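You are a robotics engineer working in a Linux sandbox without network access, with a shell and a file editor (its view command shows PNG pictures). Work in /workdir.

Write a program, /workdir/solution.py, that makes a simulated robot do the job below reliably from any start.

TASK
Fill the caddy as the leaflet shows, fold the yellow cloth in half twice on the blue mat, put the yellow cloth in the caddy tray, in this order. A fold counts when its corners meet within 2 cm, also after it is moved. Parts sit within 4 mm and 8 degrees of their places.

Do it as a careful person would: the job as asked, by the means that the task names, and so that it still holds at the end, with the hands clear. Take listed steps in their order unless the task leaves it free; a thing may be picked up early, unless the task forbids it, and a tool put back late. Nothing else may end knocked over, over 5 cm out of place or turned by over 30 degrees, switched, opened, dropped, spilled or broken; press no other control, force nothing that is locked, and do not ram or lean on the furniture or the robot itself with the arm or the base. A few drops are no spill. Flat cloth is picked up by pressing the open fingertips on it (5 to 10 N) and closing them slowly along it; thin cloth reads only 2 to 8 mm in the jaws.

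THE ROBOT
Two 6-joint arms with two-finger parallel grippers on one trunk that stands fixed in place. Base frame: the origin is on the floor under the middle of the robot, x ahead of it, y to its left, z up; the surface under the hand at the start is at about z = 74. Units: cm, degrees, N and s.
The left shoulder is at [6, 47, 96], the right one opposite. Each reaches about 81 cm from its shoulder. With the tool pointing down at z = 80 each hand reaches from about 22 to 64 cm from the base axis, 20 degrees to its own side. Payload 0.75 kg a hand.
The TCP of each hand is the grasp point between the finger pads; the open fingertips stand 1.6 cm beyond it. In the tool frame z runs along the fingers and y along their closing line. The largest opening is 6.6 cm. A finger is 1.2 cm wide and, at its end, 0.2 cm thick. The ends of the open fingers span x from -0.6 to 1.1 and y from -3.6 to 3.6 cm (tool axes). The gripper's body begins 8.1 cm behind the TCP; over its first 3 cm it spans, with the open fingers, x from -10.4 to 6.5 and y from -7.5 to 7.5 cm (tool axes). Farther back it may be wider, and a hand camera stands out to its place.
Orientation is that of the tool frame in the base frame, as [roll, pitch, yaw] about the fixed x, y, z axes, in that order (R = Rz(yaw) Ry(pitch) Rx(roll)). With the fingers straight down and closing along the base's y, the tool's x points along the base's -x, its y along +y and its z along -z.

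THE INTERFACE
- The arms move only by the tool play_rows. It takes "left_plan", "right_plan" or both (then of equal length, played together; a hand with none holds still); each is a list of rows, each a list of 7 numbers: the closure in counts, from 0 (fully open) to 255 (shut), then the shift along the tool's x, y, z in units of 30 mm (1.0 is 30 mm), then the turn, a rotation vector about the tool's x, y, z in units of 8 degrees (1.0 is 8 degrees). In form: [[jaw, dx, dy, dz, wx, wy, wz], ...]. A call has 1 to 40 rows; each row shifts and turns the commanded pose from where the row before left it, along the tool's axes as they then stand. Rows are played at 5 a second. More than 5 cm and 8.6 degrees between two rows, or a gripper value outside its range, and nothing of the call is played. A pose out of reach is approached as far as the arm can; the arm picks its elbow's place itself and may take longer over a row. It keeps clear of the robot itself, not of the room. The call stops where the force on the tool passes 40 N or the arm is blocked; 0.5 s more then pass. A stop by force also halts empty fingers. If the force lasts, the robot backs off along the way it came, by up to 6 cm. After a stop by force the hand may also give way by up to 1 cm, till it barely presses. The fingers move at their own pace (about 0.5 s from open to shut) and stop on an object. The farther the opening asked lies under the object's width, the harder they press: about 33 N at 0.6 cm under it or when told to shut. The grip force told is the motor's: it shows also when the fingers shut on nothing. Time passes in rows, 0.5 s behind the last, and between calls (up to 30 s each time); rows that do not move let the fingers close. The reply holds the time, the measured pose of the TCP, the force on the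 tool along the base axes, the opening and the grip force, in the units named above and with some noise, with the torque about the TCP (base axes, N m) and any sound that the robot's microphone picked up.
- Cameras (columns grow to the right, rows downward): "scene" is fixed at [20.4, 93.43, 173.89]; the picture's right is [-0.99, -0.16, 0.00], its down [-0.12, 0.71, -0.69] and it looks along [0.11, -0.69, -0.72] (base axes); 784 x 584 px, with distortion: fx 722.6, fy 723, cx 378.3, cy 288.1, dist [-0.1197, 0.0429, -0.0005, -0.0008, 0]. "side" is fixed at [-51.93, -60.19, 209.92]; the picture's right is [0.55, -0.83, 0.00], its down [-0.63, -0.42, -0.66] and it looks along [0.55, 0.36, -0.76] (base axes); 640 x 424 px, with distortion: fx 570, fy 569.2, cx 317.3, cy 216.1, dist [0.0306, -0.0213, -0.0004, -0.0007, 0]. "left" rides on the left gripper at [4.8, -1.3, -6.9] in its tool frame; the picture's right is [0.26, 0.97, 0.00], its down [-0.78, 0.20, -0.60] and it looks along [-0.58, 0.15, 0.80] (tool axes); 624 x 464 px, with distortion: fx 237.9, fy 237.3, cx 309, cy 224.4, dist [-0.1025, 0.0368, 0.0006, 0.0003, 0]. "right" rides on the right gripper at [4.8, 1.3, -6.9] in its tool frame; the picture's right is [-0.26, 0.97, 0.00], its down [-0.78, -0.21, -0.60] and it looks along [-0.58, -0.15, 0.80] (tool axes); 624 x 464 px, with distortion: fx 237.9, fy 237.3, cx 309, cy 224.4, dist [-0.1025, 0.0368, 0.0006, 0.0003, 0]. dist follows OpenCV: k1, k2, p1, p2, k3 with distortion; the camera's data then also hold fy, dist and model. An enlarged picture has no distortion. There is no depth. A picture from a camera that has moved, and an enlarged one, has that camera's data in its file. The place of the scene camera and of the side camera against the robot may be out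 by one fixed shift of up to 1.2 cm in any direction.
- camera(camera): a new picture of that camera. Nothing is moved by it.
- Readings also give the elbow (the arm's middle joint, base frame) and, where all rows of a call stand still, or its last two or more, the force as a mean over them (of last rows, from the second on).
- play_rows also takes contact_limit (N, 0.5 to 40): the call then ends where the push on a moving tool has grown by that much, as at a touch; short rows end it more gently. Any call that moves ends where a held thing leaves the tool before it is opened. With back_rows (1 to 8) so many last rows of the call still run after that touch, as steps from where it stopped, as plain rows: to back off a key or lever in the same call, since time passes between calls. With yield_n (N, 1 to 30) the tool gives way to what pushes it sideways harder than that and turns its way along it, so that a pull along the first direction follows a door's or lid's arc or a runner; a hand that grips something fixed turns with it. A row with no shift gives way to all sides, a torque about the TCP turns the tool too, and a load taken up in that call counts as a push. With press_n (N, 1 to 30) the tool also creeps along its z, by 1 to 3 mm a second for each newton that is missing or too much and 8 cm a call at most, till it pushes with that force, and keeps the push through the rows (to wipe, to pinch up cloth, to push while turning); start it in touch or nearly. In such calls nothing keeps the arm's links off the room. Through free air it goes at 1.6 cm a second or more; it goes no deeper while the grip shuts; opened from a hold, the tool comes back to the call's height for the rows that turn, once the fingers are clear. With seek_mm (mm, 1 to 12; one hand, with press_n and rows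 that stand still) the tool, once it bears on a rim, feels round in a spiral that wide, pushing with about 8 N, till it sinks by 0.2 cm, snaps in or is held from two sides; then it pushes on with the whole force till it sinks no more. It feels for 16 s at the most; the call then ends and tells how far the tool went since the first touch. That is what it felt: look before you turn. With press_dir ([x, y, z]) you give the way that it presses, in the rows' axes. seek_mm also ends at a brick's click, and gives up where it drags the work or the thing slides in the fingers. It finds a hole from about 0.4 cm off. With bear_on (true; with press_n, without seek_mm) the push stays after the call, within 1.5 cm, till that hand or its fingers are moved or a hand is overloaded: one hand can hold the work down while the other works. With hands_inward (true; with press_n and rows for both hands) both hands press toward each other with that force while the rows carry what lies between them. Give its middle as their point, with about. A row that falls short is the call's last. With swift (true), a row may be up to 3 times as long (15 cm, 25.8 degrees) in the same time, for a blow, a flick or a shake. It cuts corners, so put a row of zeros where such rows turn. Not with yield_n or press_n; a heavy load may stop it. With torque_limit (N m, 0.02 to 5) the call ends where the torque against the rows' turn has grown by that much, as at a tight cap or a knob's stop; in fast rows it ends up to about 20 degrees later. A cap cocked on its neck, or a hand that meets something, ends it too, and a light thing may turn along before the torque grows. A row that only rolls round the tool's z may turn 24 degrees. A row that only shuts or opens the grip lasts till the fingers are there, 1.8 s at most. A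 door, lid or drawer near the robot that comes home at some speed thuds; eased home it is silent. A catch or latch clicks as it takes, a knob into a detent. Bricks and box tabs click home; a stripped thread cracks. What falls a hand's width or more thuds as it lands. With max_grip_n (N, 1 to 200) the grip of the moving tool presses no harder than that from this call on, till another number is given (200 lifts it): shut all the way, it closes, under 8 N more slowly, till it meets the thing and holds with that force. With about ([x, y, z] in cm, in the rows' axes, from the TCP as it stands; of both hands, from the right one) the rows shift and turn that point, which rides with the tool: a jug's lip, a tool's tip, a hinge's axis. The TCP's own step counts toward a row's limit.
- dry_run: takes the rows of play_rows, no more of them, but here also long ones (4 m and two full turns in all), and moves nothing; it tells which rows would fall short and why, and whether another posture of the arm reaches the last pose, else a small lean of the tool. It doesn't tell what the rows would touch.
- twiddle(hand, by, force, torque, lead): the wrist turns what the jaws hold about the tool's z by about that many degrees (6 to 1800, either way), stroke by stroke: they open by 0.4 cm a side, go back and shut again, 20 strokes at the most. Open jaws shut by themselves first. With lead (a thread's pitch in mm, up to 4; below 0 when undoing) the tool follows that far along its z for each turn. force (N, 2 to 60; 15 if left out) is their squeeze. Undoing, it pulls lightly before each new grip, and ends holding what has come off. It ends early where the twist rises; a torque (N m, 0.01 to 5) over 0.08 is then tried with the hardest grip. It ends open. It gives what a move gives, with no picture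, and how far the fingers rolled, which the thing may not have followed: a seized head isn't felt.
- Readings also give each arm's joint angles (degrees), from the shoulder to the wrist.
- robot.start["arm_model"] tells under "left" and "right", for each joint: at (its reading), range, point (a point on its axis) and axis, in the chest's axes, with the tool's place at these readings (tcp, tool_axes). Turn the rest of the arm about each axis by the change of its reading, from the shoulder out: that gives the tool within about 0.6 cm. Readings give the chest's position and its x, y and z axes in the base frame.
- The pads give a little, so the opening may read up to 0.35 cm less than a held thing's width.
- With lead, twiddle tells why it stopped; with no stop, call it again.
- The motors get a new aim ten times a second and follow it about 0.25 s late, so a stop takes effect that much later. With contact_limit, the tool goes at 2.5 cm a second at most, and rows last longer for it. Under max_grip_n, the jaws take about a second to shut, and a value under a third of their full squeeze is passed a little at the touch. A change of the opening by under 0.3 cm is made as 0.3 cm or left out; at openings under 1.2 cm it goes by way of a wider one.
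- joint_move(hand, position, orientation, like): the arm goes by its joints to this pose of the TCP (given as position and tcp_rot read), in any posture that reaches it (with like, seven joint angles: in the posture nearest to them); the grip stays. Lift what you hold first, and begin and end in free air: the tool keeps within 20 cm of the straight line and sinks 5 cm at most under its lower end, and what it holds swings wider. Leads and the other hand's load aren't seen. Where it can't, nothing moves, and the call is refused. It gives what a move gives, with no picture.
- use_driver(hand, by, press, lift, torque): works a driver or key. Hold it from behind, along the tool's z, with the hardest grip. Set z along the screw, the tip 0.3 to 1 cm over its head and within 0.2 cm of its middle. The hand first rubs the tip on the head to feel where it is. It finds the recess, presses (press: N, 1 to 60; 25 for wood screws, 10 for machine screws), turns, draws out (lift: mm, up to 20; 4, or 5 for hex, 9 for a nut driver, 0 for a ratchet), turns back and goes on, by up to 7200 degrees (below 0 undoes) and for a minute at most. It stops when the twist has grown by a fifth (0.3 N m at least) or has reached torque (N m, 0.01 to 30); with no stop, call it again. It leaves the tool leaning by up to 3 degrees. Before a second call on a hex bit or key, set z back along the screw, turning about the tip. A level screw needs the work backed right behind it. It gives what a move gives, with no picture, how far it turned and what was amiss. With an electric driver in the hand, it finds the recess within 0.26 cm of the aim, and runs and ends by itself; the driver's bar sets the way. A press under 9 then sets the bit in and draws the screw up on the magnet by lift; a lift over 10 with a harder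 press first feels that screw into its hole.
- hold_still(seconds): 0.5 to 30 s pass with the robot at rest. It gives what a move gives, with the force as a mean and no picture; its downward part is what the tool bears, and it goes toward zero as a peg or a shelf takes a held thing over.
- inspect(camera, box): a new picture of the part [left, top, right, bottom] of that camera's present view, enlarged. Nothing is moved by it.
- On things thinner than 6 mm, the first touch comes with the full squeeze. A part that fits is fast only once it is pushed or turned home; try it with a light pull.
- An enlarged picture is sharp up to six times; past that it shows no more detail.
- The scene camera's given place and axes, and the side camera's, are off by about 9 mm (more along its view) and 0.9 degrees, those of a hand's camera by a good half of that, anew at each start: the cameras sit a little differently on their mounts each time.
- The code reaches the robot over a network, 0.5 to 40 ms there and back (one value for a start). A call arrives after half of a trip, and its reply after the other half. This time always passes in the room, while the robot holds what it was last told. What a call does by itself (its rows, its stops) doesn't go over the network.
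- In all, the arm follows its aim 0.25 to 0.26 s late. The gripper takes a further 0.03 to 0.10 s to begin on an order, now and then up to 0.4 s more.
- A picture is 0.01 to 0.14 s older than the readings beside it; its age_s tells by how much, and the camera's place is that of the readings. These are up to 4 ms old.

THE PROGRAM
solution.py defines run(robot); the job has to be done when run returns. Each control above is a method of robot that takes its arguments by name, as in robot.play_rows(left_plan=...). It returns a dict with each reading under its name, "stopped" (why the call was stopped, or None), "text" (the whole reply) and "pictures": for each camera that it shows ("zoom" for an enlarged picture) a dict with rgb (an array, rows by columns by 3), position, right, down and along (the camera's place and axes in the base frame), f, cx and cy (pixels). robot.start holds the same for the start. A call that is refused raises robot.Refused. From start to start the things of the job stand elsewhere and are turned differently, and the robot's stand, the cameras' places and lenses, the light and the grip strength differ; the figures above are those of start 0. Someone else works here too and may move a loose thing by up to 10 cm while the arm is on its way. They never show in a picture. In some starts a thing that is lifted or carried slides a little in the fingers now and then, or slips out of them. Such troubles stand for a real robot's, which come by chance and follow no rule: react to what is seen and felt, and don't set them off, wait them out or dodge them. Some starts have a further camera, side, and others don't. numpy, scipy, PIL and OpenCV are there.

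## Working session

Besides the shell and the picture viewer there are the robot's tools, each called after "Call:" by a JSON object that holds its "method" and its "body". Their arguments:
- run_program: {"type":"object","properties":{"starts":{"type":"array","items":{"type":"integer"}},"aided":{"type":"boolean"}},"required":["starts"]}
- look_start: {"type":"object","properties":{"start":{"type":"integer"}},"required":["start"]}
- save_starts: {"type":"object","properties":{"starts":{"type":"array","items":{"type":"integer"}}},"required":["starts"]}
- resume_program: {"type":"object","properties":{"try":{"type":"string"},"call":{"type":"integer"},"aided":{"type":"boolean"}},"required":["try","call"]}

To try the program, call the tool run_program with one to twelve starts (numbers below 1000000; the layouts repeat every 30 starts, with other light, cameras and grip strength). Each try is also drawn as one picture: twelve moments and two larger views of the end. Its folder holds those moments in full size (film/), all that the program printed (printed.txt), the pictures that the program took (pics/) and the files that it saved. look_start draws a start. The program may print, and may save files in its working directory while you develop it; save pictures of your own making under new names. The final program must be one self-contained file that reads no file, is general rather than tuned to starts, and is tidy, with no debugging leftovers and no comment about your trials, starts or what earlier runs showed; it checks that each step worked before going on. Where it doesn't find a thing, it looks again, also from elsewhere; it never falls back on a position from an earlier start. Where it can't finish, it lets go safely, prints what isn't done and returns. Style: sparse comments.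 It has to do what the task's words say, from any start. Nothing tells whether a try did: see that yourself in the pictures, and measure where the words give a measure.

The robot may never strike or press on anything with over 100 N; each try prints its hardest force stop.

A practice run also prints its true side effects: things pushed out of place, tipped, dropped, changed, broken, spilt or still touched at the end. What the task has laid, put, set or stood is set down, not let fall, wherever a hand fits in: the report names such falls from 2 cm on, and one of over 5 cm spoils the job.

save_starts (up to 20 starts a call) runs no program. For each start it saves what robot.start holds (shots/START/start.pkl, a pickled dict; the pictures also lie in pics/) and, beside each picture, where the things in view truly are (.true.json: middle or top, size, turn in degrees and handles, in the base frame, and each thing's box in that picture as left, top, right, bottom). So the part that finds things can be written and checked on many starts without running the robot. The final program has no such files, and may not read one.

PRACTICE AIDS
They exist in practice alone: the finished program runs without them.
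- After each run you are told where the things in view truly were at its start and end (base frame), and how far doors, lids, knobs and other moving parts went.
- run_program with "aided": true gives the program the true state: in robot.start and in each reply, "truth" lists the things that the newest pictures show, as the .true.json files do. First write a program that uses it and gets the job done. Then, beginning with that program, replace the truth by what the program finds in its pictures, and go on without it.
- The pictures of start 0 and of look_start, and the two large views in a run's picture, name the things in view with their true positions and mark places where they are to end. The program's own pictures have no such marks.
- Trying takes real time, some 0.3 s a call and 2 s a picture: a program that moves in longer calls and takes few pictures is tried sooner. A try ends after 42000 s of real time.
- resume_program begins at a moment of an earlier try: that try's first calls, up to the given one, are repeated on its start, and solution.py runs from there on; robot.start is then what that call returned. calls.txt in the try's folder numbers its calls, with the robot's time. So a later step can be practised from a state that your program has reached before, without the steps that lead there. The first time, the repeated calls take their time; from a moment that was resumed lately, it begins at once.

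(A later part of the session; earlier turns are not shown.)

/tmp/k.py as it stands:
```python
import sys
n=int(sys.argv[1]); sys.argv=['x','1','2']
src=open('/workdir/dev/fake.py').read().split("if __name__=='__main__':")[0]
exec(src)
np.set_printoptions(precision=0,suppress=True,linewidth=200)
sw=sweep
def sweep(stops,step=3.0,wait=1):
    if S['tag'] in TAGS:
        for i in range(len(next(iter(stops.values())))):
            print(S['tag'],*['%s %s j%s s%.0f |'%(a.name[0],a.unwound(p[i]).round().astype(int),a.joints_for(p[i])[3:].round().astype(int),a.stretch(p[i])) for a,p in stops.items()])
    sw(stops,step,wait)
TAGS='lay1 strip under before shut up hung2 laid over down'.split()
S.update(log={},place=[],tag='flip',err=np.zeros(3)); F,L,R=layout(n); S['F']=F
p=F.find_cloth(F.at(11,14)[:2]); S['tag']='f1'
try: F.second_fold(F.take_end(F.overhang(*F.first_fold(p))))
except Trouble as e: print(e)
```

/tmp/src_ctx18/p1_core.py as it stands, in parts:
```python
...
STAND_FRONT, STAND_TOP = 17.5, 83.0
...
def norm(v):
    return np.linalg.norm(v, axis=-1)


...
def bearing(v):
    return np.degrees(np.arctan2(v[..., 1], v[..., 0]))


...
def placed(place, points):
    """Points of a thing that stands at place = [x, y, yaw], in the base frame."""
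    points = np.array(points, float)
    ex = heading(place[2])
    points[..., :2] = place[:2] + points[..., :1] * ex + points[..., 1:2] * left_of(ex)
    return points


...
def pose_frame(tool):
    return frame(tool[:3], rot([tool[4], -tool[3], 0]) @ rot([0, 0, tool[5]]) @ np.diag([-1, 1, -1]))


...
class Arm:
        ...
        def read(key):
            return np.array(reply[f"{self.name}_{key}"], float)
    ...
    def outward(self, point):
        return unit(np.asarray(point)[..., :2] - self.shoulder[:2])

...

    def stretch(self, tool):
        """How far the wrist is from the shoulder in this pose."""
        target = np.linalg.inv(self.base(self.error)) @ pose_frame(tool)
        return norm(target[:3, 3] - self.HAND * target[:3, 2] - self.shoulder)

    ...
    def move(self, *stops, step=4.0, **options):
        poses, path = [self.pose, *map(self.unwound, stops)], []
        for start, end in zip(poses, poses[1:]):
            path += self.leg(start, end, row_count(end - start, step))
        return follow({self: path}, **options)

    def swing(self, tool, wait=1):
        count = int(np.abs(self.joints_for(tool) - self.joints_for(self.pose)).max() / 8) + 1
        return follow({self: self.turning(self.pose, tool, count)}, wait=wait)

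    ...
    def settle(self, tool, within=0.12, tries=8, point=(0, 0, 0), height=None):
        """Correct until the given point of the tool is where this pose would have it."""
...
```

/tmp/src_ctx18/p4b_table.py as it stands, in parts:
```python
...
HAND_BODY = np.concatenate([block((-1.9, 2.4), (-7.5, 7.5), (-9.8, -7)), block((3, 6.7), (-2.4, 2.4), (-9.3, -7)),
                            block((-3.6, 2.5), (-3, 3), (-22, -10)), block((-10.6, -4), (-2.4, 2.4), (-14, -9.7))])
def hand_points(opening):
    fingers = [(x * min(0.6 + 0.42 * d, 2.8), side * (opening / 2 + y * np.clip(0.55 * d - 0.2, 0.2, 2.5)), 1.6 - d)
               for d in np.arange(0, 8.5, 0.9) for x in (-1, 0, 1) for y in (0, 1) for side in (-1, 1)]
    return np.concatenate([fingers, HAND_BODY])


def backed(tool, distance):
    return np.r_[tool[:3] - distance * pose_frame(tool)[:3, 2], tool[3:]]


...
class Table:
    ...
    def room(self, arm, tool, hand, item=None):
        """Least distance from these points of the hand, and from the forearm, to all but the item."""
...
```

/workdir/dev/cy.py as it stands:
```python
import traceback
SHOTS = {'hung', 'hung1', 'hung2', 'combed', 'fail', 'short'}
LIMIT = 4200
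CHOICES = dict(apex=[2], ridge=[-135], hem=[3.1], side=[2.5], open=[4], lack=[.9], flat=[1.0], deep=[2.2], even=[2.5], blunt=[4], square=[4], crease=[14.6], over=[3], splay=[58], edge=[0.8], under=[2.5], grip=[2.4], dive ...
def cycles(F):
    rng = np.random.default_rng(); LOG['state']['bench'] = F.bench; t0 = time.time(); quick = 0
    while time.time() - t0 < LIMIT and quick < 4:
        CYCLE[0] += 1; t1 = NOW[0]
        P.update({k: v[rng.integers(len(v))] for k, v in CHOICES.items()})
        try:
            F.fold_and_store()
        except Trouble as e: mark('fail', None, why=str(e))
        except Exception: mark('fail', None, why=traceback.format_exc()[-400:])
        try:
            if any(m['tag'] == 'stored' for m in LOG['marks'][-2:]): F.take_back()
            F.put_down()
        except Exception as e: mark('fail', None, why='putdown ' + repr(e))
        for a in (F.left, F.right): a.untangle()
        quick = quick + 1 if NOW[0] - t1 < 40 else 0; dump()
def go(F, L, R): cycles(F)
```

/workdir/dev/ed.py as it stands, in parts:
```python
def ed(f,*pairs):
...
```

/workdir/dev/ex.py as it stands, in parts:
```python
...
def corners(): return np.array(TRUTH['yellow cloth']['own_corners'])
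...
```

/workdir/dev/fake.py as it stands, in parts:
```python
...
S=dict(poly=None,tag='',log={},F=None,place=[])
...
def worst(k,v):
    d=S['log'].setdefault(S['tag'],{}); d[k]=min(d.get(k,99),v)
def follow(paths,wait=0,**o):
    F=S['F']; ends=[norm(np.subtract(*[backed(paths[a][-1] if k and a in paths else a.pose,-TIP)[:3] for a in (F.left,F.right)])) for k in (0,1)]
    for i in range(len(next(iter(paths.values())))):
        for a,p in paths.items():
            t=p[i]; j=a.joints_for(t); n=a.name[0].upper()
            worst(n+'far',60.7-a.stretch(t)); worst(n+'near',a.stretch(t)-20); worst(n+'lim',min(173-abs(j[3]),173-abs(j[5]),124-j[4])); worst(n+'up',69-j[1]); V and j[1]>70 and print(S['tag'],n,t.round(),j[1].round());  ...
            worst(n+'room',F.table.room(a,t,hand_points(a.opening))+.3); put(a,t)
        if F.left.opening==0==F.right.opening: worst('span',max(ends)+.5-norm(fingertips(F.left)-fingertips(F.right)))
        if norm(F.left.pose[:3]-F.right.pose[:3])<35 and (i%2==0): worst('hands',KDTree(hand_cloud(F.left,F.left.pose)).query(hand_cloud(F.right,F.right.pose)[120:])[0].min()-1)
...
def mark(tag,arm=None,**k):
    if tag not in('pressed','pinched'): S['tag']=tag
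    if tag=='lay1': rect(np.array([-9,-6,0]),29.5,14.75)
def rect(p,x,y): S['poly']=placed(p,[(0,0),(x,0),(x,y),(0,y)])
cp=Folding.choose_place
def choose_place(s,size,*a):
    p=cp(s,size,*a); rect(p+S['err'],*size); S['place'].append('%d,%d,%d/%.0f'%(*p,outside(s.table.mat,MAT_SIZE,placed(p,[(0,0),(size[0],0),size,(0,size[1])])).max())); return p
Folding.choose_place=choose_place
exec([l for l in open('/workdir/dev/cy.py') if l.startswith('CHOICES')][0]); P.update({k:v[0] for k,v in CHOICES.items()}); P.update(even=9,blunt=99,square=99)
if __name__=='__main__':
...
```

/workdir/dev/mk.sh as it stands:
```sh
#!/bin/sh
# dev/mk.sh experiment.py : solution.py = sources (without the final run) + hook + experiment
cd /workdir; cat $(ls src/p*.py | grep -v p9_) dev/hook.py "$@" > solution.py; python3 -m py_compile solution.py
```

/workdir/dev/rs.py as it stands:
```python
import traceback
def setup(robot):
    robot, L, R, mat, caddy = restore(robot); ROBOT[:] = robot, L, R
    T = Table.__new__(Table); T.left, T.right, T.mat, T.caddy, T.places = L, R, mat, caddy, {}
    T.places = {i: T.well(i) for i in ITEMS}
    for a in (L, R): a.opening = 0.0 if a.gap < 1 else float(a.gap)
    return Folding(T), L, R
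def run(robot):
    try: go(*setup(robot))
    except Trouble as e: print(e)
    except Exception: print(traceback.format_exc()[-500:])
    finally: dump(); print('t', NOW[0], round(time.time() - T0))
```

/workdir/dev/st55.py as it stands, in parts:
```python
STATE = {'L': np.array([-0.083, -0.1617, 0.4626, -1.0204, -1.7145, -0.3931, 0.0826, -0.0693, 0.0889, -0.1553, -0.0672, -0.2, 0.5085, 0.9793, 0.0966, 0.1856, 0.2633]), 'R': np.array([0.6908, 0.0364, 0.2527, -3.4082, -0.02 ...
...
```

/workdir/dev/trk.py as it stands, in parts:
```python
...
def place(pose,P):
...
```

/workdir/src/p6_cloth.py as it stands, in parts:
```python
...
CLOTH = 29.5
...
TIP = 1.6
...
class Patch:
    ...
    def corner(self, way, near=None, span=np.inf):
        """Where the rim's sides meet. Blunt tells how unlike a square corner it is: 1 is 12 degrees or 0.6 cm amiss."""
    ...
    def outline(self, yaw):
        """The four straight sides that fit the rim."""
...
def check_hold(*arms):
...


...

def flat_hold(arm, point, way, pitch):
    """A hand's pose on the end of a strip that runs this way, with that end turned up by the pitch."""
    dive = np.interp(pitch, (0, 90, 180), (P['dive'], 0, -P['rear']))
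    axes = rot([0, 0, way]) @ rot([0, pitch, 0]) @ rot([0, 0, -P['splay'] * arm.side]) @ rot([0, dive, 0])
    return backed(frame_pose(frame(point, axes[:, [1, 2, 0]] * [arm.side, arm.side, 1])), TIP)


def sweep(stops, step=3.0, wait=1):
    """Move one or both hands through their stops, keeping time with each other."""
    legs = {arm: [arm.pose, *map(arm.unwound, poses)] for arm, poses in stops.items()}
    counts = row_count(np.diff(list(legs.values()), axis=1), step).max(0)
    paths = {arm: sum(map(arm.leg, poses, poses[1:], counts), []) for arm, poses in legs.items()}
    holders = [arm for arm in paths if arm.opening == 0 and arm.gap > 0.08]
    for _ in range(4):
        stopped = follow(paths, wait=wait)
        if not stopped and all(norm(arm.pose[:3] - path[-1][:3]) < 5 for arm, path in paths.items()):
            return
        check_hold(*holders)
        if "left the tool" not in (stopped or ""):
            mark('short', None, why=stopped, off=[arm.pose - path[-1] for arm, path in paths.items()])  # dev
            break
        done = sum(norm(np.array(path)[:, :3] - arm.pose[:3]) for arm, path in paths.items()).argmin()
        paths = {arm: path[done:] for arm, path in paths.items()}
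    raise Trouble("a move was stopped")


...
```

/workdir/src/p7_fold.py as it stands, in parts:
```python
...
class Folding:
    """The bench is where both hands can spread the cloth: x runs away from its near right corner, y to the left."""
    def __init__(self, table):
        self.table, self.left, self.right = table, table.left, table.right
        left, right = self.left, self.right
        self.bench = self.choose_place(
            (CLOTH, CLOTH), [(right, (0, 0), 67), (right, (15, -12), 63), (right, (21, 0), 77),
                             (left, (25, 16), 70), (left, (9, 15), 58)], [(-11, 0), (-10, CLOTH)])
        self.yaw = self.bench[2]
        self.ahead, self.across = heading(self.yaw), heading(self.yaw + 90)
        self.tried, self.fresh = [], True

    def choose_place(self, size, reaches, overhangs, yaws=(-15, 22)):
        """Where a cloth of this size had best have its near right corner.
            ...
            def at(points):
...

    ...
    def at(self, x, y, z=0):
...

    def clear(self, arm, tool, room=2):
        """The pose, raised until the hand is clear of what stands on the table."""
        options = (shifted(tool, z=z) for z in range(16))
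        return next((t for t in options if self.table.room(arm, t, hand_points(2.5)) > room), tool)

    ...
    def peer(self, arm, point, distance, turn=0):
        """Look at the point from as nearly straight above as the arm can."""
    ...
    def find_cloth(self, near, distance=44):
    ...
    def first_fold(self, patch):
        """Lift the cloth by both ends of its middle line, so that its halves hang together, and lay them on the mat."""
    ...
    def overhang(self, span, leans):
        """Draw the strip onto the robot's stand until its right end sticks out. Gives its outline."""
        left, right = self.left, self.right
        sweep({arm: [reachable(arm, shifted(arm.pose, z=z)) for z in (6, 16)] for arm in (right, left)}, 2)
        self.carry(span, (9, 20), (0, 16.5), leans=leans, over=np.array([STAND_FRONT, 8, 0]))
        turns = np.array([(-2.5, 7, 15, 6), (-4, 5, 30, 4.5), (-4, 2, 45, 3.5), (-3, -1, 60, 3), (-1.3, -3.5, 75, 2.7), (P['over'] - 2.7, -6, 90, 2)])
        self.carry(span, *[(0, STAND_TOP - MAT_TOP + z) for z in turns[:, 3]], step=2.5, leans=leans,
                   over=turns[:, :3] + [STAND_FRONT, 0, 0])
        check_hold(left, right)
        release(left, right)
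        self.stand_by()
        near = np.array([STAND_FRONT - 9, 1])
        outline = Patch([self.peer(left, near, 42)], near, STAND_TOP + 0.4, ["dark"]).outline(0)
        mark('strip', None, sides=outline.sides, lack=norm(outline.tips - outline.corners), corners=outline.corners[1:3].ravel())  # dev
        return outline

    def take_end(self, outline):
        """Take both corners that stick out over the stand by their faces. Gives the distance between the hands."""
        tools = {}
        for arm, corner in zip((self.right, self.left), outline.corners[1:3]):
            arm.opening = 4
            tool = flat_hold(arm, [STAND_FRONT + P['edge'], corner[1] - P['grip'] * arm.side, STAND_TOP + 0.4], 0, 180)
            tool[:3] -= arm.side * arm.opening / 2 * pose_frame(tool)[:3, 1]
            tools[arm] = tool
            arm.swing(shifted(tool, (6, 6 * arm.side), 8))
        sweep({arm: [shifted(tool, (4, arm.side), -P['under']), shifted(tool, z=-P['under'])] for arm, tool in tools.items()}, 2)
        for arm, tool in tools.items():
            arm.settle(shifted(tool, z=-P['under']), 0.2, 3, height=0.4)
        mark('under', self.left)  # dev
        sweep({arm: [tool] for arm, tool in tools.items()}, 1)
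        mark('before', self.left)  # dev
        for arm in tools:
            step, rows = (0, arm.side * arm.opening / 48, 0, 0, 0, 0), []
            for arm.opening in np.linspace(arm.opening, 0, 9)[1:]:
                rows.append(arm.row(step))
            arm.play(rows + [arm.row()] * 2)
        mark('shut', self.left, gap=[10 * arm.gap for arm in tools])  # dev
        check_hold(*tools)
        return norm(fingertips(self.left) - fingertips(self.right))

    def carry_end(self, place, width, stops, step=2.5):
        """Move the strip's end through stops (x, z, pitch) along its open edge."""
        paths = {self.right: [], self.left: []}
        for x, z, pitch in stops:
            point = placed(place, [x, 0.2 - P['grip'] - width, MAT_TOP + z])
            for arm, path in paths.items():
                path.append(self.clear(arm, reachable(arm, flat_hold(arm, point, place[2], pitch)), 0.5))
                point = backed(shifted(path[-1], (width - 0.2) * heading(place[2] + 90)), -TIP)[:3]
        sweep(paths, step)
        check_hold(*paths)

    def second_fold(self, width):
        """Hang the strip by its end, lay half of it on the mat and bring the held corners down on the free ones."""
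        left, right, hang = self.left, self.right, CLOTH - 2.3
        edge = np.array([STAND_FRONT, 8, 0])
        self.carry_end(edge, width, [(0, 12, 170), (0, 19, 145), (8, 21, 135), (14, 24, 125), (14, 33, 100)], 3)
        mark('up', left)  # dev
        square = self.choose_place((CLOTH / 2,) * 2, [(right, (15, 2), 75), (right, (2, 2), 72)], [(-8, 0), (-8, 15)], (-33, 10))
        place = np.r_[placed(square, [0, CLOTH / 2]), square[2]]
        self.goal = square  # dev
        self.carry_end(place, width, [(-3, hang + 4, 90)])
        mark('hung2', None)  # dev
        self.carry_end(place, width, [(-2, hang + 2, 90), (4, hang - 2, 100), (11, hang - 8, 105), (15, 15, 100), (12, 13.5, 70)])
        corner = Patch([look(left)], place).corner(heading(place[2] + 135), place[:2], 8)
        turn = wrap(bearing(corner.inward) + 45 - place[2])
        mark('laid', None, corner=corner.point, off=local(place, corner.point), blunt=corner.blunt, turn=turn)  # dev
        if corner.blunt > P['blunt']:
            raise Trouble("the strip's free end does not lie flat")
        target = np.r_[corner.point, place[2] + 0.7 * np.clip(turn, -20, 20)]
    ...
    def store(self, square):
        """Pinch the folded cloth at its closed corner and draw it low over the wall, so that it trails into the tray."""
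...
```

```bash
cd /workdir && cat > /tmp/e.py <<'E'
exec(open('/workdir/dev/ed.py').read())
ed('src/p6_cloth.py', "-P['splay'] * arm.side", "-P['splay'] if arm.side > 0 else P['splay2']", "[arm.side, arm.side, 1]", "[-1, -1, 1]")
ed('src/p7_fold.py', "tool[:3] -= arm.side * arm.opening", "tool[:3] += arm.opening", "(0, arm.side * arm.opening / 48", "(0, -arm.opening / 48",
 "[(right, (15, 2), 75), (right, (2, 2), 72)], [(-8, 0), (-8, 15)], (-33, 10))", "[(right, (13, 2), 71)], [(-8, 0), (-8, 15)],\n                                   (-36, int(bearing(left.outward(self.at(2, 12)))) + 38))")
ed('dev/cy.py','splay=[58]','splay=[60], splay2=[42]')
ed('dev/fake.py',"cp=Folding.choose_place","""rb=reachable
def reachable(a,t):
    u=rb(a,t); worst(a.name[0].upper()+'dev',12-norm(u[3:5]-t[3:5])); worst(a.name[0].upper()+'short',.5-norm(backed(u,-TIP)[:2]-backed(t,-TIP)[:2])); return u
cp=Folding.choose_place""","+.3); put","+.8); put")
E
python3 /tmp/e.py; python3 /tmp/k.py 25 | tail -n +15; python3 dev/fake.py 25 4 20 28 8 29 13 11
```

```text
strip r [ 23  -5  83 -46  41  48] j[ 69  70 -47] s43 | l [  23    8   83  -31  -54 -210] j[ -87   59 -124] s35 |
strip r [ 19  -4  83 -46  41  48] j[ 74  67 -49] s41 | l [  19    7   83  -31  -54 -210] j[ -94   56 -121] s33 |
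under r [ 19  -4  86 -46  41  48] j[ 73  68 -46] s40 | l [  19    7   86  -31  -54 -210] j[ -91   56 -125] s33 |
shut r [ 18  -4  87 -41  41  52] j[ 71  62 -47] s40 | l [  18    7   87  -26  -54 -215] j[ -93   51 -119] s32 |
shut r [ 18  -4  94 -27  41  63] j[ 61  53 -45] s39 | l [  18    7   94  -16  -56 -230] j[ -91   41 -112] s30 |
shut r [ 26  -4  96 -22  41  68] j[ 53  58 -47] s43 | l [  26    7   96  -12  -57 -237] j[ -80   46 -110] s35 |
shut r [ 32  -4  99 -17  41  73] j[ 47  63 -47] s47 | l [ 32   7  99  -9 -58 116] j[ -72   51 -110] s39 |
shut r [ 32  -4 108  -5  41  85] j[ 35  62 -47] s49 | l [ 32   7 108  -3 -59  98] j[ -62   50 -107] s41 |
up r [ 31  17 106  27  39  54] j[-14  60  20] s60 | l [ 38  26 106 -36 -48  54] j[-53 105 -64] s47 |
hung2 r [ 32  17 104  27  39  54] j[-14  53  21] s59 | l [ 38  25 104 -36 -48  54] j[-53 103 -62] s47 |
hung2 r [ 37  13 101  20  36  49] j[-2 51 15] s58 | l [ 43  22 100 -38 -47  62] j[-53 103 -74] s52 |
hung2 r [43  9 95 18 37 46] j[ 9 39  4] s56 | l [ 49  18  94 -39 -46  65] j[-55 104 -83] s57 |
hung2 r [46  7 90 20 36 49] j[11 34 -4] s55 | l [ 52  15  90 -35 -48  62] j[-57 102 -81] s59 |
hung2 r [43  9 89 29 29 65] j[-17  34   5] s55 | l [ 50  17  88 -34 -48  38] j[-54  95 -46] s56 |
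laid r [40 11 86 34 24 76] j[-33  40   9] s56 | l [ 46  19  86 -29 -47  22] j[-53  84 -19] s51 |
laid r [37 13 83 40 17 85] j[-42  51   7] s58 | l [ 43  21  83 -22 -47   9] j[-55  71   7] s45 |
over r [35 14 79 50 17 93] j[-58  52  14] s58 | l [ 41  23  79 -12 -48  -1] j[-64  58  34] s40 |
over r [34 13 78 57 21 96] j[-75  50  29] s56 | l [ 41  22  79  -6 -49  -6] j[-72  52  48] s38 |
down l [ 41  22  79  -6 -49  -6] j[-72  52  48] s38 | r [34 13 78 57 21 96] j[-75  50  29] s56 |
down l [ 41  22  79  -6 -49  -6] j[-72  52  48] s38 | r [34 13 78 57 21 96] j[-75  50  29] s56 |
down l [ 41  24  80  -6 -49  -6] j[-69  54  47] s38 | r [32 13 79 57 21 96] j[-77  51  33] s55 |
down l [ 41  24  88  -6 -49  -6] j[-61  60  34] s38 | r [32 13 87 57 21 96] j[-71  53  24] s55 |
down l [ 41  24  93  -6 -49  -6] j[-57  64  26] s39 |
down l [ 42  15  93  -7   7 -42] j[ 0 91  0] s54 |
25 31,8,-9/-2 31,13,-36/-0 shut:Llim-6.0 shut:Ljump-293.0 over:Rdev-5.0 over:Rshort-0.5 
4 27,17,-3/3 24,24,-36/1 shut:Llim-6.0 shut:Ljump-293.0 up:Rdev-23.0 hung2:Rdev-20.0 laid:Rdev-11.0 laid:Rshort-1.5 over:Rdev-17.0 over:Rshort-8.5 
20 30,-9,3/-2 30,-7,-27/-2 shut:Llim-6.0 shut:Ljump-293.0 
28 37,12,-12/1 38,15,-27/1 shut:Llim-6.0 shut:Ljump-293.0 up:Rdev-5.0 hung2:Rdev-2.0 over:Rdev-2.0 over:Rshort-4.5 !square the right hand does not reach the cloth
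8 28,16,-3/3 25,21,-21/2 shut:Llim-6.0 shut:Ljump-293.0 up:Rdev-8.0 hung2:Rdev-5.0 over:Rdev-2.0 over:Rshort-5.5 
29 29,6,3/6 24,13,-36/-2 shut:Llim-6.0 shut:Ljump-293.0 over:Rdev-8.0 
13 29,-2,3/1 26,1,-18/-2 shut:Llim-6.0 shut:Ljump-293.0 
11 36,8,-9/0 36,13,-36/1 passed:Rup-0.3 shut:Llim-6.0 shut:Ljump-293.0 hung2:Ldev-2.0 over:Rdev-8.0 over:Rshort-2.5 
```

```bash
cd /workdir && cat > /tmp/e.py <<'E'
exec(open('/workdir/dev/ed.py').read())
ed('src/p6_cloth.py', "def flat_hold(arm, point, way, pitch):", "def flat_hold(point, way, pitch, splay):", "-P['splay'] if arm.side > 0 else P['splay2']", "splay",
 "[arm.pose, *map(arm.unwound, poses)] for arm", "arm.route(poses) for arm")
ed('src/p1_core.py', "    def stretch(self", '''    def route(self, stops):
        """The present pose and the stops, with each wide spin going the way round that the wrist allows."""
        poses = np.array([self.pose, *map(self.unwound, stops)])
        poses[:, 5] = np.unwrap(poses[:, 5], discont=320, period=360)
        return poses

    def stretch(self''', "[self.pose, *map(self.unwound, stops)], []", "self.route(stops), []")
ed('src/p7_fold.py', "flat_hold(arm, [STAND_FRONT + P['edge'], corner[1] - P['grip'] * arm.side, STAND_TOP + 0.4], 0, 180)", "flat_hold([STAND_FRONT + P['edge'], corner[1] - P['grip'] * arm.side, STAND_TOP + 0.4], 0, 180, self.splays[arm])",
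 "flat_hold(arm, point, place[2], pitch)", "flat_hold(point, place[2], pitch, self.splays[arm])",
 ("        square = self.choose_place((CLOTH / 2,)", "        self.carry_end(place, width, [(-3"), "        place = np.r_[placed(self.quarter, [0, CLOTH / 2]), self.quarter[2]]\n",
 "        self.tried, self.fresh", '''        most = int(bearing(left.outward(self.at(2, 12)))) + 36
        self.quarter = self.choose_place((CLOTH / 2, CLOTH / 2), [(right, (13, 2), 72)], [(-8, 0), (-8, 15)], (most - 15, most))
        self.splays = {left: -60, right: np.interp(norm(self.quarter[:2] - right.shoulder[:2]), (52, 68), (38, 60))}
        self.tried, self.fresh''')
ed('dev/fake.py', "p=cp(s,size,*a); rect(p+S['err'],*size);", "p=cp(s,size,*a); size[0]>20 and rect(p,*size);", "    if tag=='lay1'", "    if tag=='up': rect(S['F'].quarter,14.75,14.75)\n    if tag=='lay1'")
E
python3 /tmp/e.py; python3 dev/fake.py
```

```text
0 31,5,-12/-2 32,3,-11/-2 
1 33,1,3/-0 34,6,-28/-2 
2 28,5,0/-1 25,7,-16/-2 
3 32,3,-3/-2 32,7,-23/-2 
4 27,17,-3/3 25,19,-14/2 over:Rshort-0.5 !square the right hand does not reach the cloth
5 33,0,3/-1 34,5,-28/-2 
6 29,13,0/4 25,14,-19/-0 
7 30,0,6/-1 28,7,-32/-2 
8 28,16,-3/3 25,20,-15/1 over:Rshort-1.5 !square the right hand does not reach the cloth
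9 29,7,-6/-2 27,8,-13/-2 
10 29,14,-3/1 28,15,-5/1 !square the right hand does not reach the cloth
11 36,8,-9/0 36,9,-17/0 passed:Rup-0.3 
12 34,5,0/1 33,8,-23/-0 passed:Rup-0.6 
13 29,-2,3/1 26,2,-22/-2 
14 29,4,3/3 24,10,-26/-3 
15 29,3,3/-2 26,7,-19/-2 
16 33,2,-6/-2 32,4,-13/-2 
17 28,7,0/-1 28,11,-26/-1 down:Rroom-0.7 
18 29,6,3/-1 27,13,-28/-2 
19 34,3,0/-0 34,7,-25/-2 
20 30,-9,3/-2 30,-7,-26/-2 
21 28,13,-3/0 26,15,-19/0 passed:Rup-1.3 
22 30,7,-12/-2 30,8,-20/-2 
23 28,-1,0/3 25,0,-23/-2 
24 29,5,3/-0 24,14,-28/-3 
25 31,8,-9/-2 31,10,-21/-1 
26 32,6,-12/-2 32,7,-19/-2 
27 28,8,0/2 25,12,-20/-2 
28 37,12,-12/1 38,11,-11/1 !square the right hand does not reach the cloth
29 29,6,3/6 24,11,-24/-2 
```

```bash
cd /workdir && cat > /tmp/x.py <<'E'
SHOTS |= {'strip','before','up','over','down','square'}
def go(F, L, R):
    P.update({k:v[0] for k,v in CHOICES.items()})
    F.store(F.second_fold(F.take_end(F.overhang(*F.first_fold(F.find_cloth(F.at(12,14)[:2]))))))
E
dev/mk.sh dev/st55.py dev/rs.py dev/cy.py /tmp/x.py
```

```text
(no output)
```

Call:
{"method": "resume_program", "body": {"try": "068_start55", "call": 326, "aided": true}}

```text
start 55: the program ran to its end; ended at 589 s after 44 calls; force stops 0; side effects: screen cloth is still touched; picture: runs/101_start55/film.png
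truly, at the start (base frame, cm): air duster middle [30.6, -3.7, 79.9], turned -101.0 degrees; putty pot middle [28.4, -20.5, 76.8], turned 137.0 degrees; screen spray middle [32.1, -10.4, 79.3], turned 51.0 degrees; swab tube middle [29.6, 2.0, 78.0], turned 95.0 degrees; keyboard brush middle [26.2, -9.1, 77.8], turned -59.0 degrees; yellow cloth middle [55.0, 25.1, 76.1], its own corners [[43.8, 27.1, 75.4], [48.0, 23.1, 74.3], [58.9, 15.5, 74.3], [61.8, 37.7, 74.4]], 30% lying open; blue mat top [50.3, 23.5, 74.2], turned -98.0 degrees; caddy tray top [47.4, -11.4, 74.4], turned -98.0 degrees; caddy middle [50.3, -11.8, 75.5], turned -98.0 degrees
truly, at the end (base frame, cm): air duster middle [61.0, -6.7, 80.3], turned -157.0 degrees; putty pot middle [60.1, -11.9, 77.2], turned 99.0 degrees; screen spray middle [59.3, -16.6, 79.7], turned 106.0 degrees; swab tube middle [58.4, -20.9, 78.4], turned 101.0 degrees; keyboard brush middle [57.7, -24.6, 78.2], turned -49.0 degrees; yellow cloth middle [6.6, 0.5, 83.3], its own corners [[-7.9, 7.7, 83.6], [18.4, 5.8, 82.8], [19.0, 6.4, 79.5], [-7.9, 7.7, 83.4]], 49% lying open; blue mat top [50.3, 23.5, 74.2], turned -98.0 degrees; caddy tray top [46.3, -12.6, 74.4], turned -101.0 degrees; caddy middle [49.3, -13.2, 75.5], turned -101.0 degrees
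truly, parts that move: white spares box right side turns from 90 (shut) to 0 (open) degrees: 0 at the start, 0 to 0 on the way, 0 at the end; white spares box right front ear turns from 90 (shut) to 0 (open) degrees: -0 at the start, -0 to -0 on the way, -0 at the end; white spares box right back ear turns from 90 (shut) to 0 (open) degrees: 0 at the start, 0 to 0 on the way, 0 at the end; white spares box right lid wing turns from 90 (shut) to 0 (open) degrees: 0 at the start, 0 to 0 on the way, 0 at the end
a move was stopped
t 589.3 186
```

```bash
cd /workdir && cat dev/ms.py dev/tg.py; python3 dev/ms.py 101 lay1,strip,under,before,shut,up,hung2,laid,over,down,square,stored | sed 's/ L \[.*//'; python3 dev/tg.py 101 strip,under,before,shut,up,hung2,laid,over,down,square,stored 4
```

```text
import sys,re
exec(open('/workdir/dev/off.py').read())
np.set_printoptions(precision=1)
def tips(m,a): return (m[a]['tool']@[0,0,1.6,1])[:3]
def fmt(v): return re.sub(r'\s+',' ',str(np.round(v,1).tolist() if not isinstance(v,(str,type(None))) else v)).replace(', ',',')
STD=('tag','cycle','call','t','view','P','arm','c','open','top','fresh','left','right')
if __name__=='__main__':
  for run in sorted(glob.glob('/workdir/runs/'+sys.argv[1]+('' if '_' in sys.argv[1] else '*'))):
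    for m in pickle.load(open(run+'/log.pkl','rb'))['marks']:
        if re.fullmatch(sys.argv[2],m['tag']) and (len(sys.argv)<4 or str(m['cycle']) in sys.argv[3].split(',') or '%s.%d'%(run.split('start')[-1],m['cycle']) in sys.argv[3].split(',')):
            print('%s.%d'%(run.split('start')[-1],m['cycle']),m['tag'],'v%d'%m['view'],*[k+'='+fmt(v) for k,v in m.items() if k not in STD],'c',fmt(m['c']),'L',fmt(tips(m,'left')),'R',fmt(tips(m,'right')))
import sys
exec(open('/workdir/dev/off.py').read())
# tg.py RUNGLOB tags cols [cycles] [full]: crops round the cloth for tagged views
import re
def crop(im,w):
    h=cv2.cvtColor(cv2.GaussianBlur(im,(0,0),1.5),cv2.COLOR_BGR2HSV)
    m=cv2.morphologyEx(cv2.inRange(h,(20,165,50),(30,255,255)),cv2.MORPH_OPEN,disc(2)); n,lab,st,_=cv2.connectedComponentsWithStats(cv2.dilate(m,disc(8)))
    x,y,bw,bh=st[1+st[1:,4].argmax(),:4] if n>1 and 'full' not in sys.argv else (0,0,im.shape[1],im.shape[0]); b=[x,y,x+bw,y+bh]; r=max(bw,bh,90)*(.5 if 'full' in sys.argv else .56); k=w/2/r
    return cv2.warpAffine(cv2.GaussianBlur(im,(0,0),max(.3,.4/k)),np.array([[k,0,w/2-k*(b[0]+b[2])/2],[0,k,w/2-k*(b[1]+b[3])/2]]),(w,w),flags=cv2.INTER_CUBIC)
cols=int(sys.argv[3]); w=min(1200//cols,400); ims=[]; tags=[]
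for run in sorted(glob.glob('/workdir/runs/'+sys.argv[1]+('' if '_' in sys.argv[1] else '*'))):
    D=load(run.split('/')[-1])
    for m in D['marks']:
        if re.fullmatch(sys.argv[2],m['tag']) and (len(sys.argv)<5 or sys.argv[4] in ('all','full') or str(m['cycle']) in sys.argv[4].split(',') or '%s.%d'%(run.split('start')[-1],m['cycle']) in sys.argv[4].split(',')):
            ims.append(crop(marked(D,m["view"]),w)); tags.append('%s.%d %s'%(run.split('start')[-1],m['cycle'],m['tag']))
mont(ims[:48],'/workdir/view/a.png',cols,1,tags); print(len(ims))Traceback (most recent call last):
  File "/workdir/dev/tg.py", line 16, in <module>
    mont(ims[:48],'/workdir/view/a.png',cols,1,tags); print(len(ims))
    ~~~~^^^^^^^^^^^^^^^^^^^^^^^^^^^^^^^^^^^^^^^^^^^^
  File "/workdir/dev/mont.py", line 10, in mont
    h=max(i.shape[0] for i in ims); w=max(i.shape[1] for i in ims)
ValueError: max() iterable argument is empty
```

View /workdir/view/a.png

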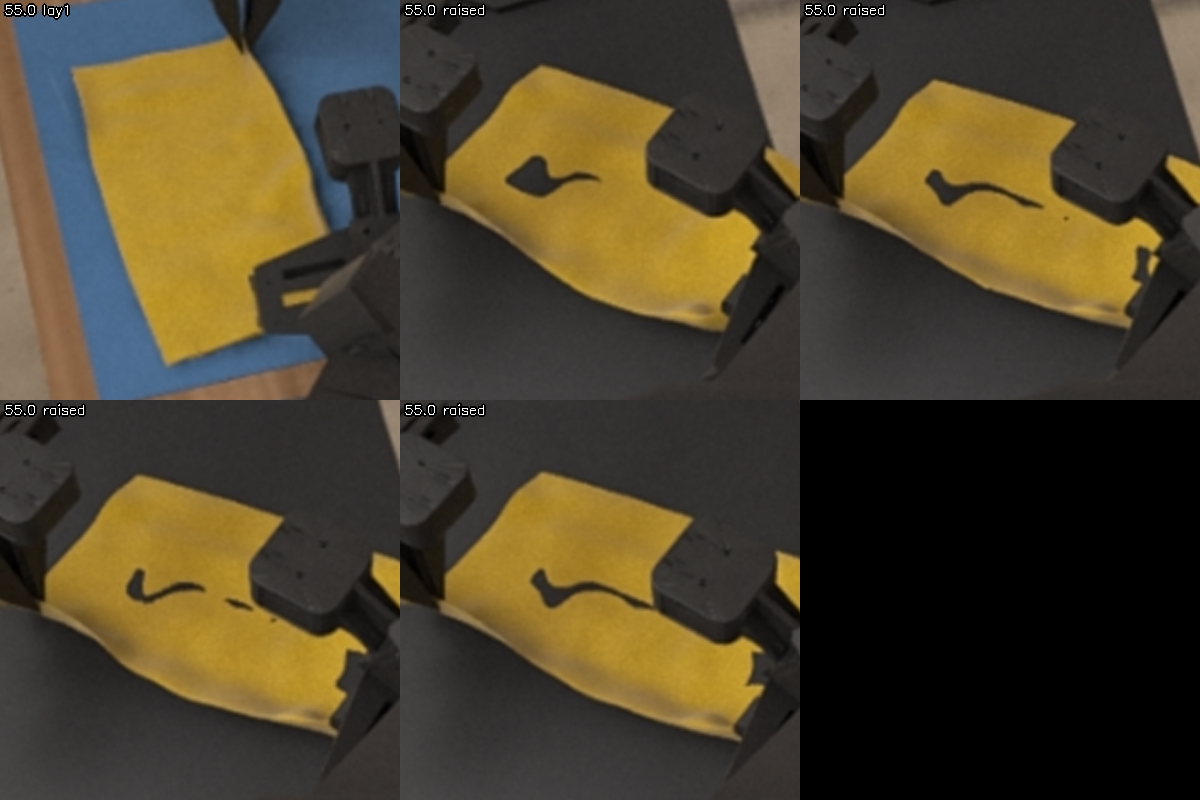

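```bash
cd /workdir && sed -i "s/re.fullmatch(sys.argv\[2\],/re.fullmatch(sys.argv[2].replace(',','|'),/" dev/ms.py dev/tg.py dev/tt.py; python3 dev/ms.py 101 lay1,strip,under,before,shut,short; tail -8 runs/101_start55/log.txt | cut -c1-300; python3 dev/tg.py 101 strip,under,before,shut,short 4
```

```text
55.0 lay1 v5 c [[38.4,37.8,74.5],[34.2,8.4,74.5],[33.5,8.2,74.8],[37.8,37.6,74.8]] L [50.3,31.9,75.6] R [47.5,9.0,75.5]
55.0 strip v7 sides=[27.4,17.6,29.2,9.4] lack=[0.1,1.9,2.0,0.6] corners=[17.6,-10.0,20.3,7.4] c [[-8.8,7.4,83.5],[19.3,6.8,81.1],[19.9,6.5,80.4],[-8.4,7.5,83.4]] L [8.6,3.1,107.7] R [31.8,-28.4,95.7]
55.0 under v8 c [[-8.8,7.4,83.5],[17.9,6.5,81.3],[17.5,6.5,80.0],[-8.4,7.5,83.4]] L [17.9,4.1,82.5] R [17.7,-6.9,82.7]
55.0 before v10 c [[-8.8,7.4,83.5],[17.9,6.5,81.7],[17.5,6.5,80.1],[-8.4,7.5,83.4]] L [17.9,4.1,82.8] R [17.7,-6.9,83.6]
55.0 shut v11 gap=[1.9,2.9] c [[-7.9,7.7,83.6],[18.4,5.8,82.8],[19.0,6.4,79.5],[-7.9,7.7,83.4]] L [18.6,4.5,82.5] R [18.1,-7.3,83.6]
55.0 short v12 why=None off=[[-12.8,-0.9,-23.8,-32.3,-2.3,-43.6],[-12.3,-1.3,-24.7,-27.2,4.6,51.7]] c [[-7.9,7.7,83.6],[18.4,5.8,82.8],[19.0,6.4,79.5],[-7.9,7.7,83.4]] L [18.6,4.5,82.5] R [17.9,-7.0,83.6]
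[21 542 78] MARK lay1 0.19 0.19 {}
[31 568 137] MARK strip 6.56 2.50 {'sides': array([27.42, 17.59, 29.16,  9.35]), 'lack': array([0.13, 1.87, 2.03, 0.64]), 'corners': array([ 17.56, -10.01,  20.34,   7.36])}
[36 583 166] MARK under 3.97 4.00 {}
[37 584 168] TEXT left hand out of reach, approached as far as the arm can: row 1 (row 1: the arm would meet the robot's body; short by 0.5 cm and 0.0 degrees) | left joints allow a turn about the tool's z of: [20.0, 0.0] | right joints allow a turn about the tool's z of: [220.0, -120.0]
[39 584 169] MARK before 3.97 4.00 {}
[42 589 183] MARK shut 0.29 0.19 {'gap': [np.float64(1.9), np.float64(2.9)]}
[43 589 185] TEXT left hand out of reach, approached as far as the arm can: row 1 (row 1: the arm would meet the robot's body; short by 1.8 cm and 4.0 degrees) | left joints allow a turn about the tool's z of: [0.0, -40.0] | right joints allow a turn about the tool's z of: [230.0, -120.0]
[44 589 186] MARK short 0.29 0.19 {'why': None, 'off': [array([-12.81,  -0.86, -23.77, -32.27,  -2.29, -43.55]), array([-12.28,  -1.26, -24.74, -27.21,   4.59,  51.72])]}
5
```

View /workdir/view/a.png

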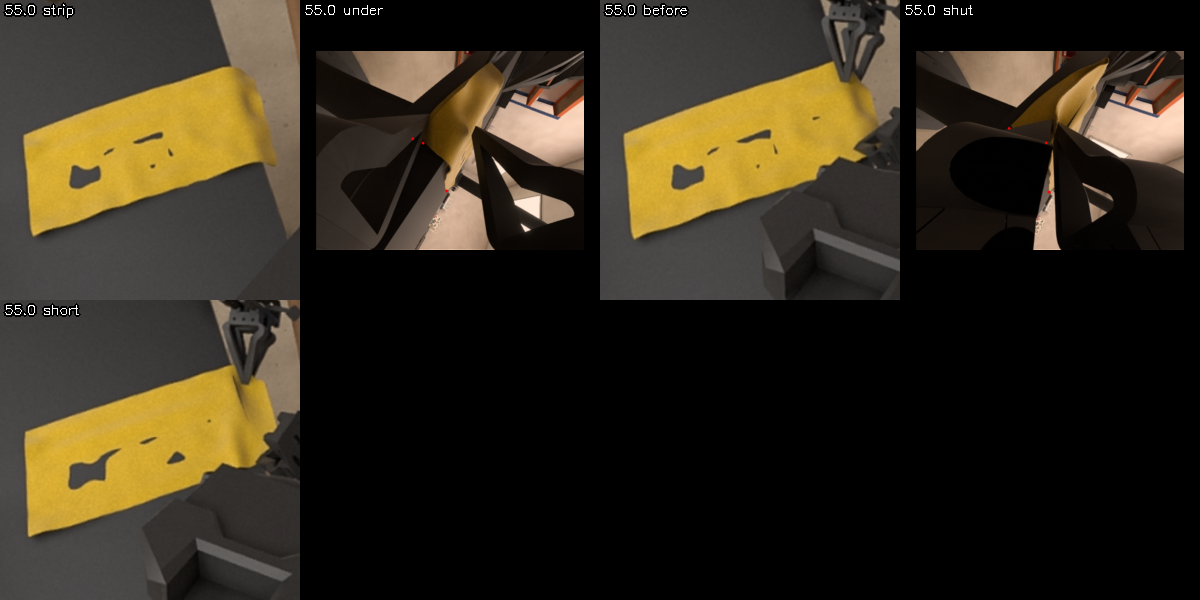

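```bash
cd /workdir && cat dev/vw.py | head -20; python3 dev/vw.py 101_start55 6,7 2
```

```text
exec(open('/workdir/dev/off.py').read())
# vw.py RUN ids cols [mask colour]: views with true cloth corners
D=load(sys.argv[1]+('' if '_' in sys.argv[1] else '*')); ids=[int(i) for i in sys.argv[2].split(',')]; cols=int(sys.argv[3]); ims=[]
for i in ids:
    im=cv2.imread(D['files'][i]); l=D['views'][i]
    if l['cam'] in D['arms']:
        v=D['view'](i)
        if len(sys.argv)>4: cv2.drawContours(im,cv2.findContours(np.uint8(v.mask(sys.argv[4])),cv2.RETR_LIST,cv2.CHAIN_APPROX_NONE)[0],-1,(255,0,255),1)
        if 'yellow cloth' in v.truth: dots(im,v.project(np.array(v.truth['yellow cloth']['own_corners'])),(0,0,255),3)
    w=1200//cols; ims.append(cv2.resize(im,(w,w*3//4),interpolation=cv2.INTER_AREA))
mont(ims,'/workdir/view/a.png',cols,1,[str(i) for i in ids])
```

View /workdir/view/a.png

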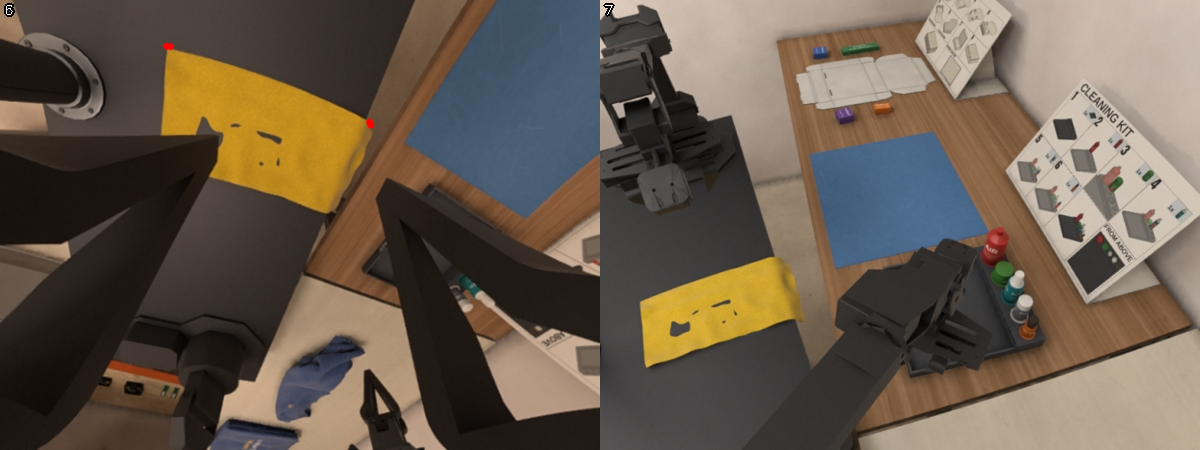

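```bash
cd /workdir; cat > /tmp/e.py <<'E'
exec(open('/workdir/dev/ed.py').read())
ed('src/p7_fold.py', "self.peer(left, near, 42)], near, STAND_TOP", "self.peer(left, near - [0, 10], 38)], near, STAND_TOP",
('        tools = {}\n        for arm, corner in zip((self.right, self.left), outline.corners[1:3])', "            step, rows = (0, -arm"), '''        paths = {}
        for arm, corner in zip((self.right, self.left), outline.corners[1:3]):
            arm.opening, paths[arm] = arm.OPEN, []
            for x, z, low in ((6, 6, 0.5), (5, -4, 1), (0.7, -4, 1), (1.1, -2, 1), (1.6, -0.3, 0.8), (1.6, 0.6, 0), (P['edge'], 0.6, 0)):
                tool = flat_hold([STAND_FRONT + x, corner[1] - P['grip'] * arm.side, STAND_TOP + z], 0, 180 + 18 * low,
                                 (1 - low) * self.splays[arm] - low * 35 * arm.side)
                tool[:3] += arm.OPEN / 2 * pose_frame(tool)[:3, 1]
                paths[arm].append(self.clear(arm, tool, 0.4, HAND_BODY))
            arm.swing(paths[arm][0])
        sweep({arm: path[1:3] for arm, path in paths.items()}, 2)
        mark('under', self.left)  # dev
        sweep({arm: path[3:] for arm, path in paths.items()}, 0.8)
        mark('before', self.left)  # dev
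        for arm in paths:
            arm.settle(paths[arm][-1], 0.25, 2, height=0.4)
'''), "for arm in tools])  # dev\n        check_hold(*tools)", "for arm in paths])  # dev\n        check_hold(*paths)",
"def clear(self, arm, tool, room=2):", "def clear(self, arm, tool, room=2, hand=hand_points(2.5)):", "self.table.room(arm, t, hand_points(2.5)) > room), tool)", "self.table.room(arm, t, hand) > room), tool)")
ed('dev/cy.py','over=[3]','over=[2.5]','edge=[0.8]','edge=[0.5]')
E
python3 /tmp/e.py; python3 dev/fake.py 25 4 29 20; dev/mk.sh dev/st55.py dev/rs.py dev/cy.py /tmp/x.py
```

```text
25 31,8,-9/-2 31,10,-21/-1 
4 27,17,-3/3 25,19,-14/2 over:Rshort-0.5 !square the right hand does not reach the cloth
29 29,6,3/6 24,11,-24/-2 
20 30,-9,3/-2 30,-7,-26/-2   File "/tmp/e.py", line 19
    "def clear(self, arm, tool, room=2):", "def clear(self, arm, tool, room=2, hand=hand_points(2.5)):", "self.table.room(arm, t, hand_points(2.5)) > room), tool)", "self.table.room(arm, t, hand) > room), tool)")
                                                                                                                                                                                                                   ^
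SyntaxError: unmatched ')'
```

Call:
{"method": "resume_program", "body": {"try": "068_start55", "call": 326, "aided": true}}

```text
start 55: the program ran to its end; ended at 589 s after 44 calls; force stops 0; side effects: screen cloth is still touched; picture: runs/102_start55/film.png
truly, at the start (base frame, cm): air duster middle [30.6, -3.7, 79.9], turned -101.0 degrees; putty pot middle [28.4, -20.5, 76.8], turned 137.0 degrees; screen spray middle [32.1, -10.4, 79.3], turned 51.0 degrees; swab tube middle [29.6, 2.0, 78.0], turned 95.0 degrees; keyboard brush middle [26.2, -9.1, 77.8], turned -59.0 degrees; yellow cloth middle [55.0, 25.1, 76.1], its own corners [[43.8, 27.1, 75.4], [48.0, 23.1, 74.3], [58.9, 15.5, 74.3], [61.8, 37.7, 74.4]], 30% lying open; blue mat top [50.3, 23.5, 74.2], turned -98.0 degrees; caddy tray top [47.4, -11.4, 74.4], turned -98.0 degrees; caddy middle [50.3, -11.8, 75.5], turned -98.0 degrees
truly, at the end (base frame, cm): air duster middle [61.0, -6.7, 80.3], turned -157.0 degrees; putty pot middle [60.1, -11.9, 77.2], turned 99.0 degrees; screen spray middle [59.3, -16.6, 79.7], turned 106.0 degrees; swab tube middle [58.4, -20.9, 78.4], turned 101.0 degrees; keyboard brush middle [57.7, -24.6, 78.2], turned -49.0 degrees; yellow cloth middle [7.4, 0.9, 83.4], its own corners [[-5.6, 8.7, 83.4], [19.1, 6.1, 82.8], [17.6, 6.6, 79.0], [-7.1, 8.2, 83.4]], 47% lying open; blue mat top [50.3, 23.5, 74.2], turned -98.0 degrees; caddy tray top [46.3, -12.6, 74.4], turned -101.0 degrees; caddy middle [49.3, -13.2, 75.5], turned -101.0 degrees
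truly, parts that move: white spares box right side turns from 90 (shut) to 0 (open) degrees: 0 at the start, 0 to 0 on the way, 0 at the end; white spares box right front ear turns from 90 (shut) to 0 (open) degrees: -0 at the start, -0 to -0 on the way, -0 at the end; white spares box right back ear turns from 90 (shut) to 0 (open) degrees: 0 at the start, 0 to 0 on the way, 0 at the end; white spares box right lid wing turns from 90 (shut) to 0 (open) degrees: 0 at the start, 0 to 0 on the way, 0 at the end
a move was stopped
t 588.8 194
```

```bash
cd /workdir && T=strip,under,before,shut,up,hung2,laid,over,down,square,stored,short; python3 dev/ms.py 102 $T; grep TEXT runs/102_start55/log.txt | cut -c1-200;  python3 dev/tg.py 102 $T 4
```

```text
55.0 strip v7 sides=[26.9,17.6,29.5,9.2] lack=[0.0,1.8,2.4,0.5] corners=[17.1,-9.6,20.6,7.6] c [[-8.8,7.4,83.5],[19.4,6.9,81.2],[19.7,6.8,80.4],[-8.5,7.5,83.4]] L [8.7,3.1,107.6] R [31.7,-28.4,95.8]
55.0 under v8 c [[-8.8,7.4,83.5],[17.9,6.6,81.2],[17.5,6.8,80.0],[-8.5,7.5,83.4]] L [17.9,4.4,82.5] R [17.7,-6.5,82.8]
55.0 before v10 c [[-8.8,7.4,83.5],[18.0,6.5,81.4],[17.5,6.8,80.0],[-8.5,7.5,83.4]] L [17.9,4.4,82.6] R [17.7,-6.6,83.6]
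55.0 shut v11 gap=[4.2,2.6] c [[-5.6,8.7,83.4],[19.1,6.0,82.9],[17.6,6.5,79.0],[-7.1,8.2,83.4]] L [18.6,4.7,82.3] R [18.2,-7.0,83.5]
55.0 short v12 why=None off=[[-12.6,-0.8,-23.8,-31.6,-2.0,-44.1],[-12.4,-1.0,-25.0,-27.4,4.8,51.6]] c [[-5.6,8.7,83.4],[19.1,6.1,82.8],[17.6,6.6,79.0],[-7.1,8.2,83.4]] L [18.5,4.8,82.2] R [18.2,-6.9,83.5]
[37 583 178] TEXT left hand out of reach, approached as far as the arm can: row 1 (row 1: the arm would meet the robot's body; short by 0.7 cm and 0.0 degrees) | left joints allow a turn about the too
[43 589 193] TEXT left hand out of reach, approached as far as the arm can: row 1 (row 1: the arm would meet the robot's body; short by 1.8 cm and 3.0 degrees) | left joints allow a turn about the too
5
```

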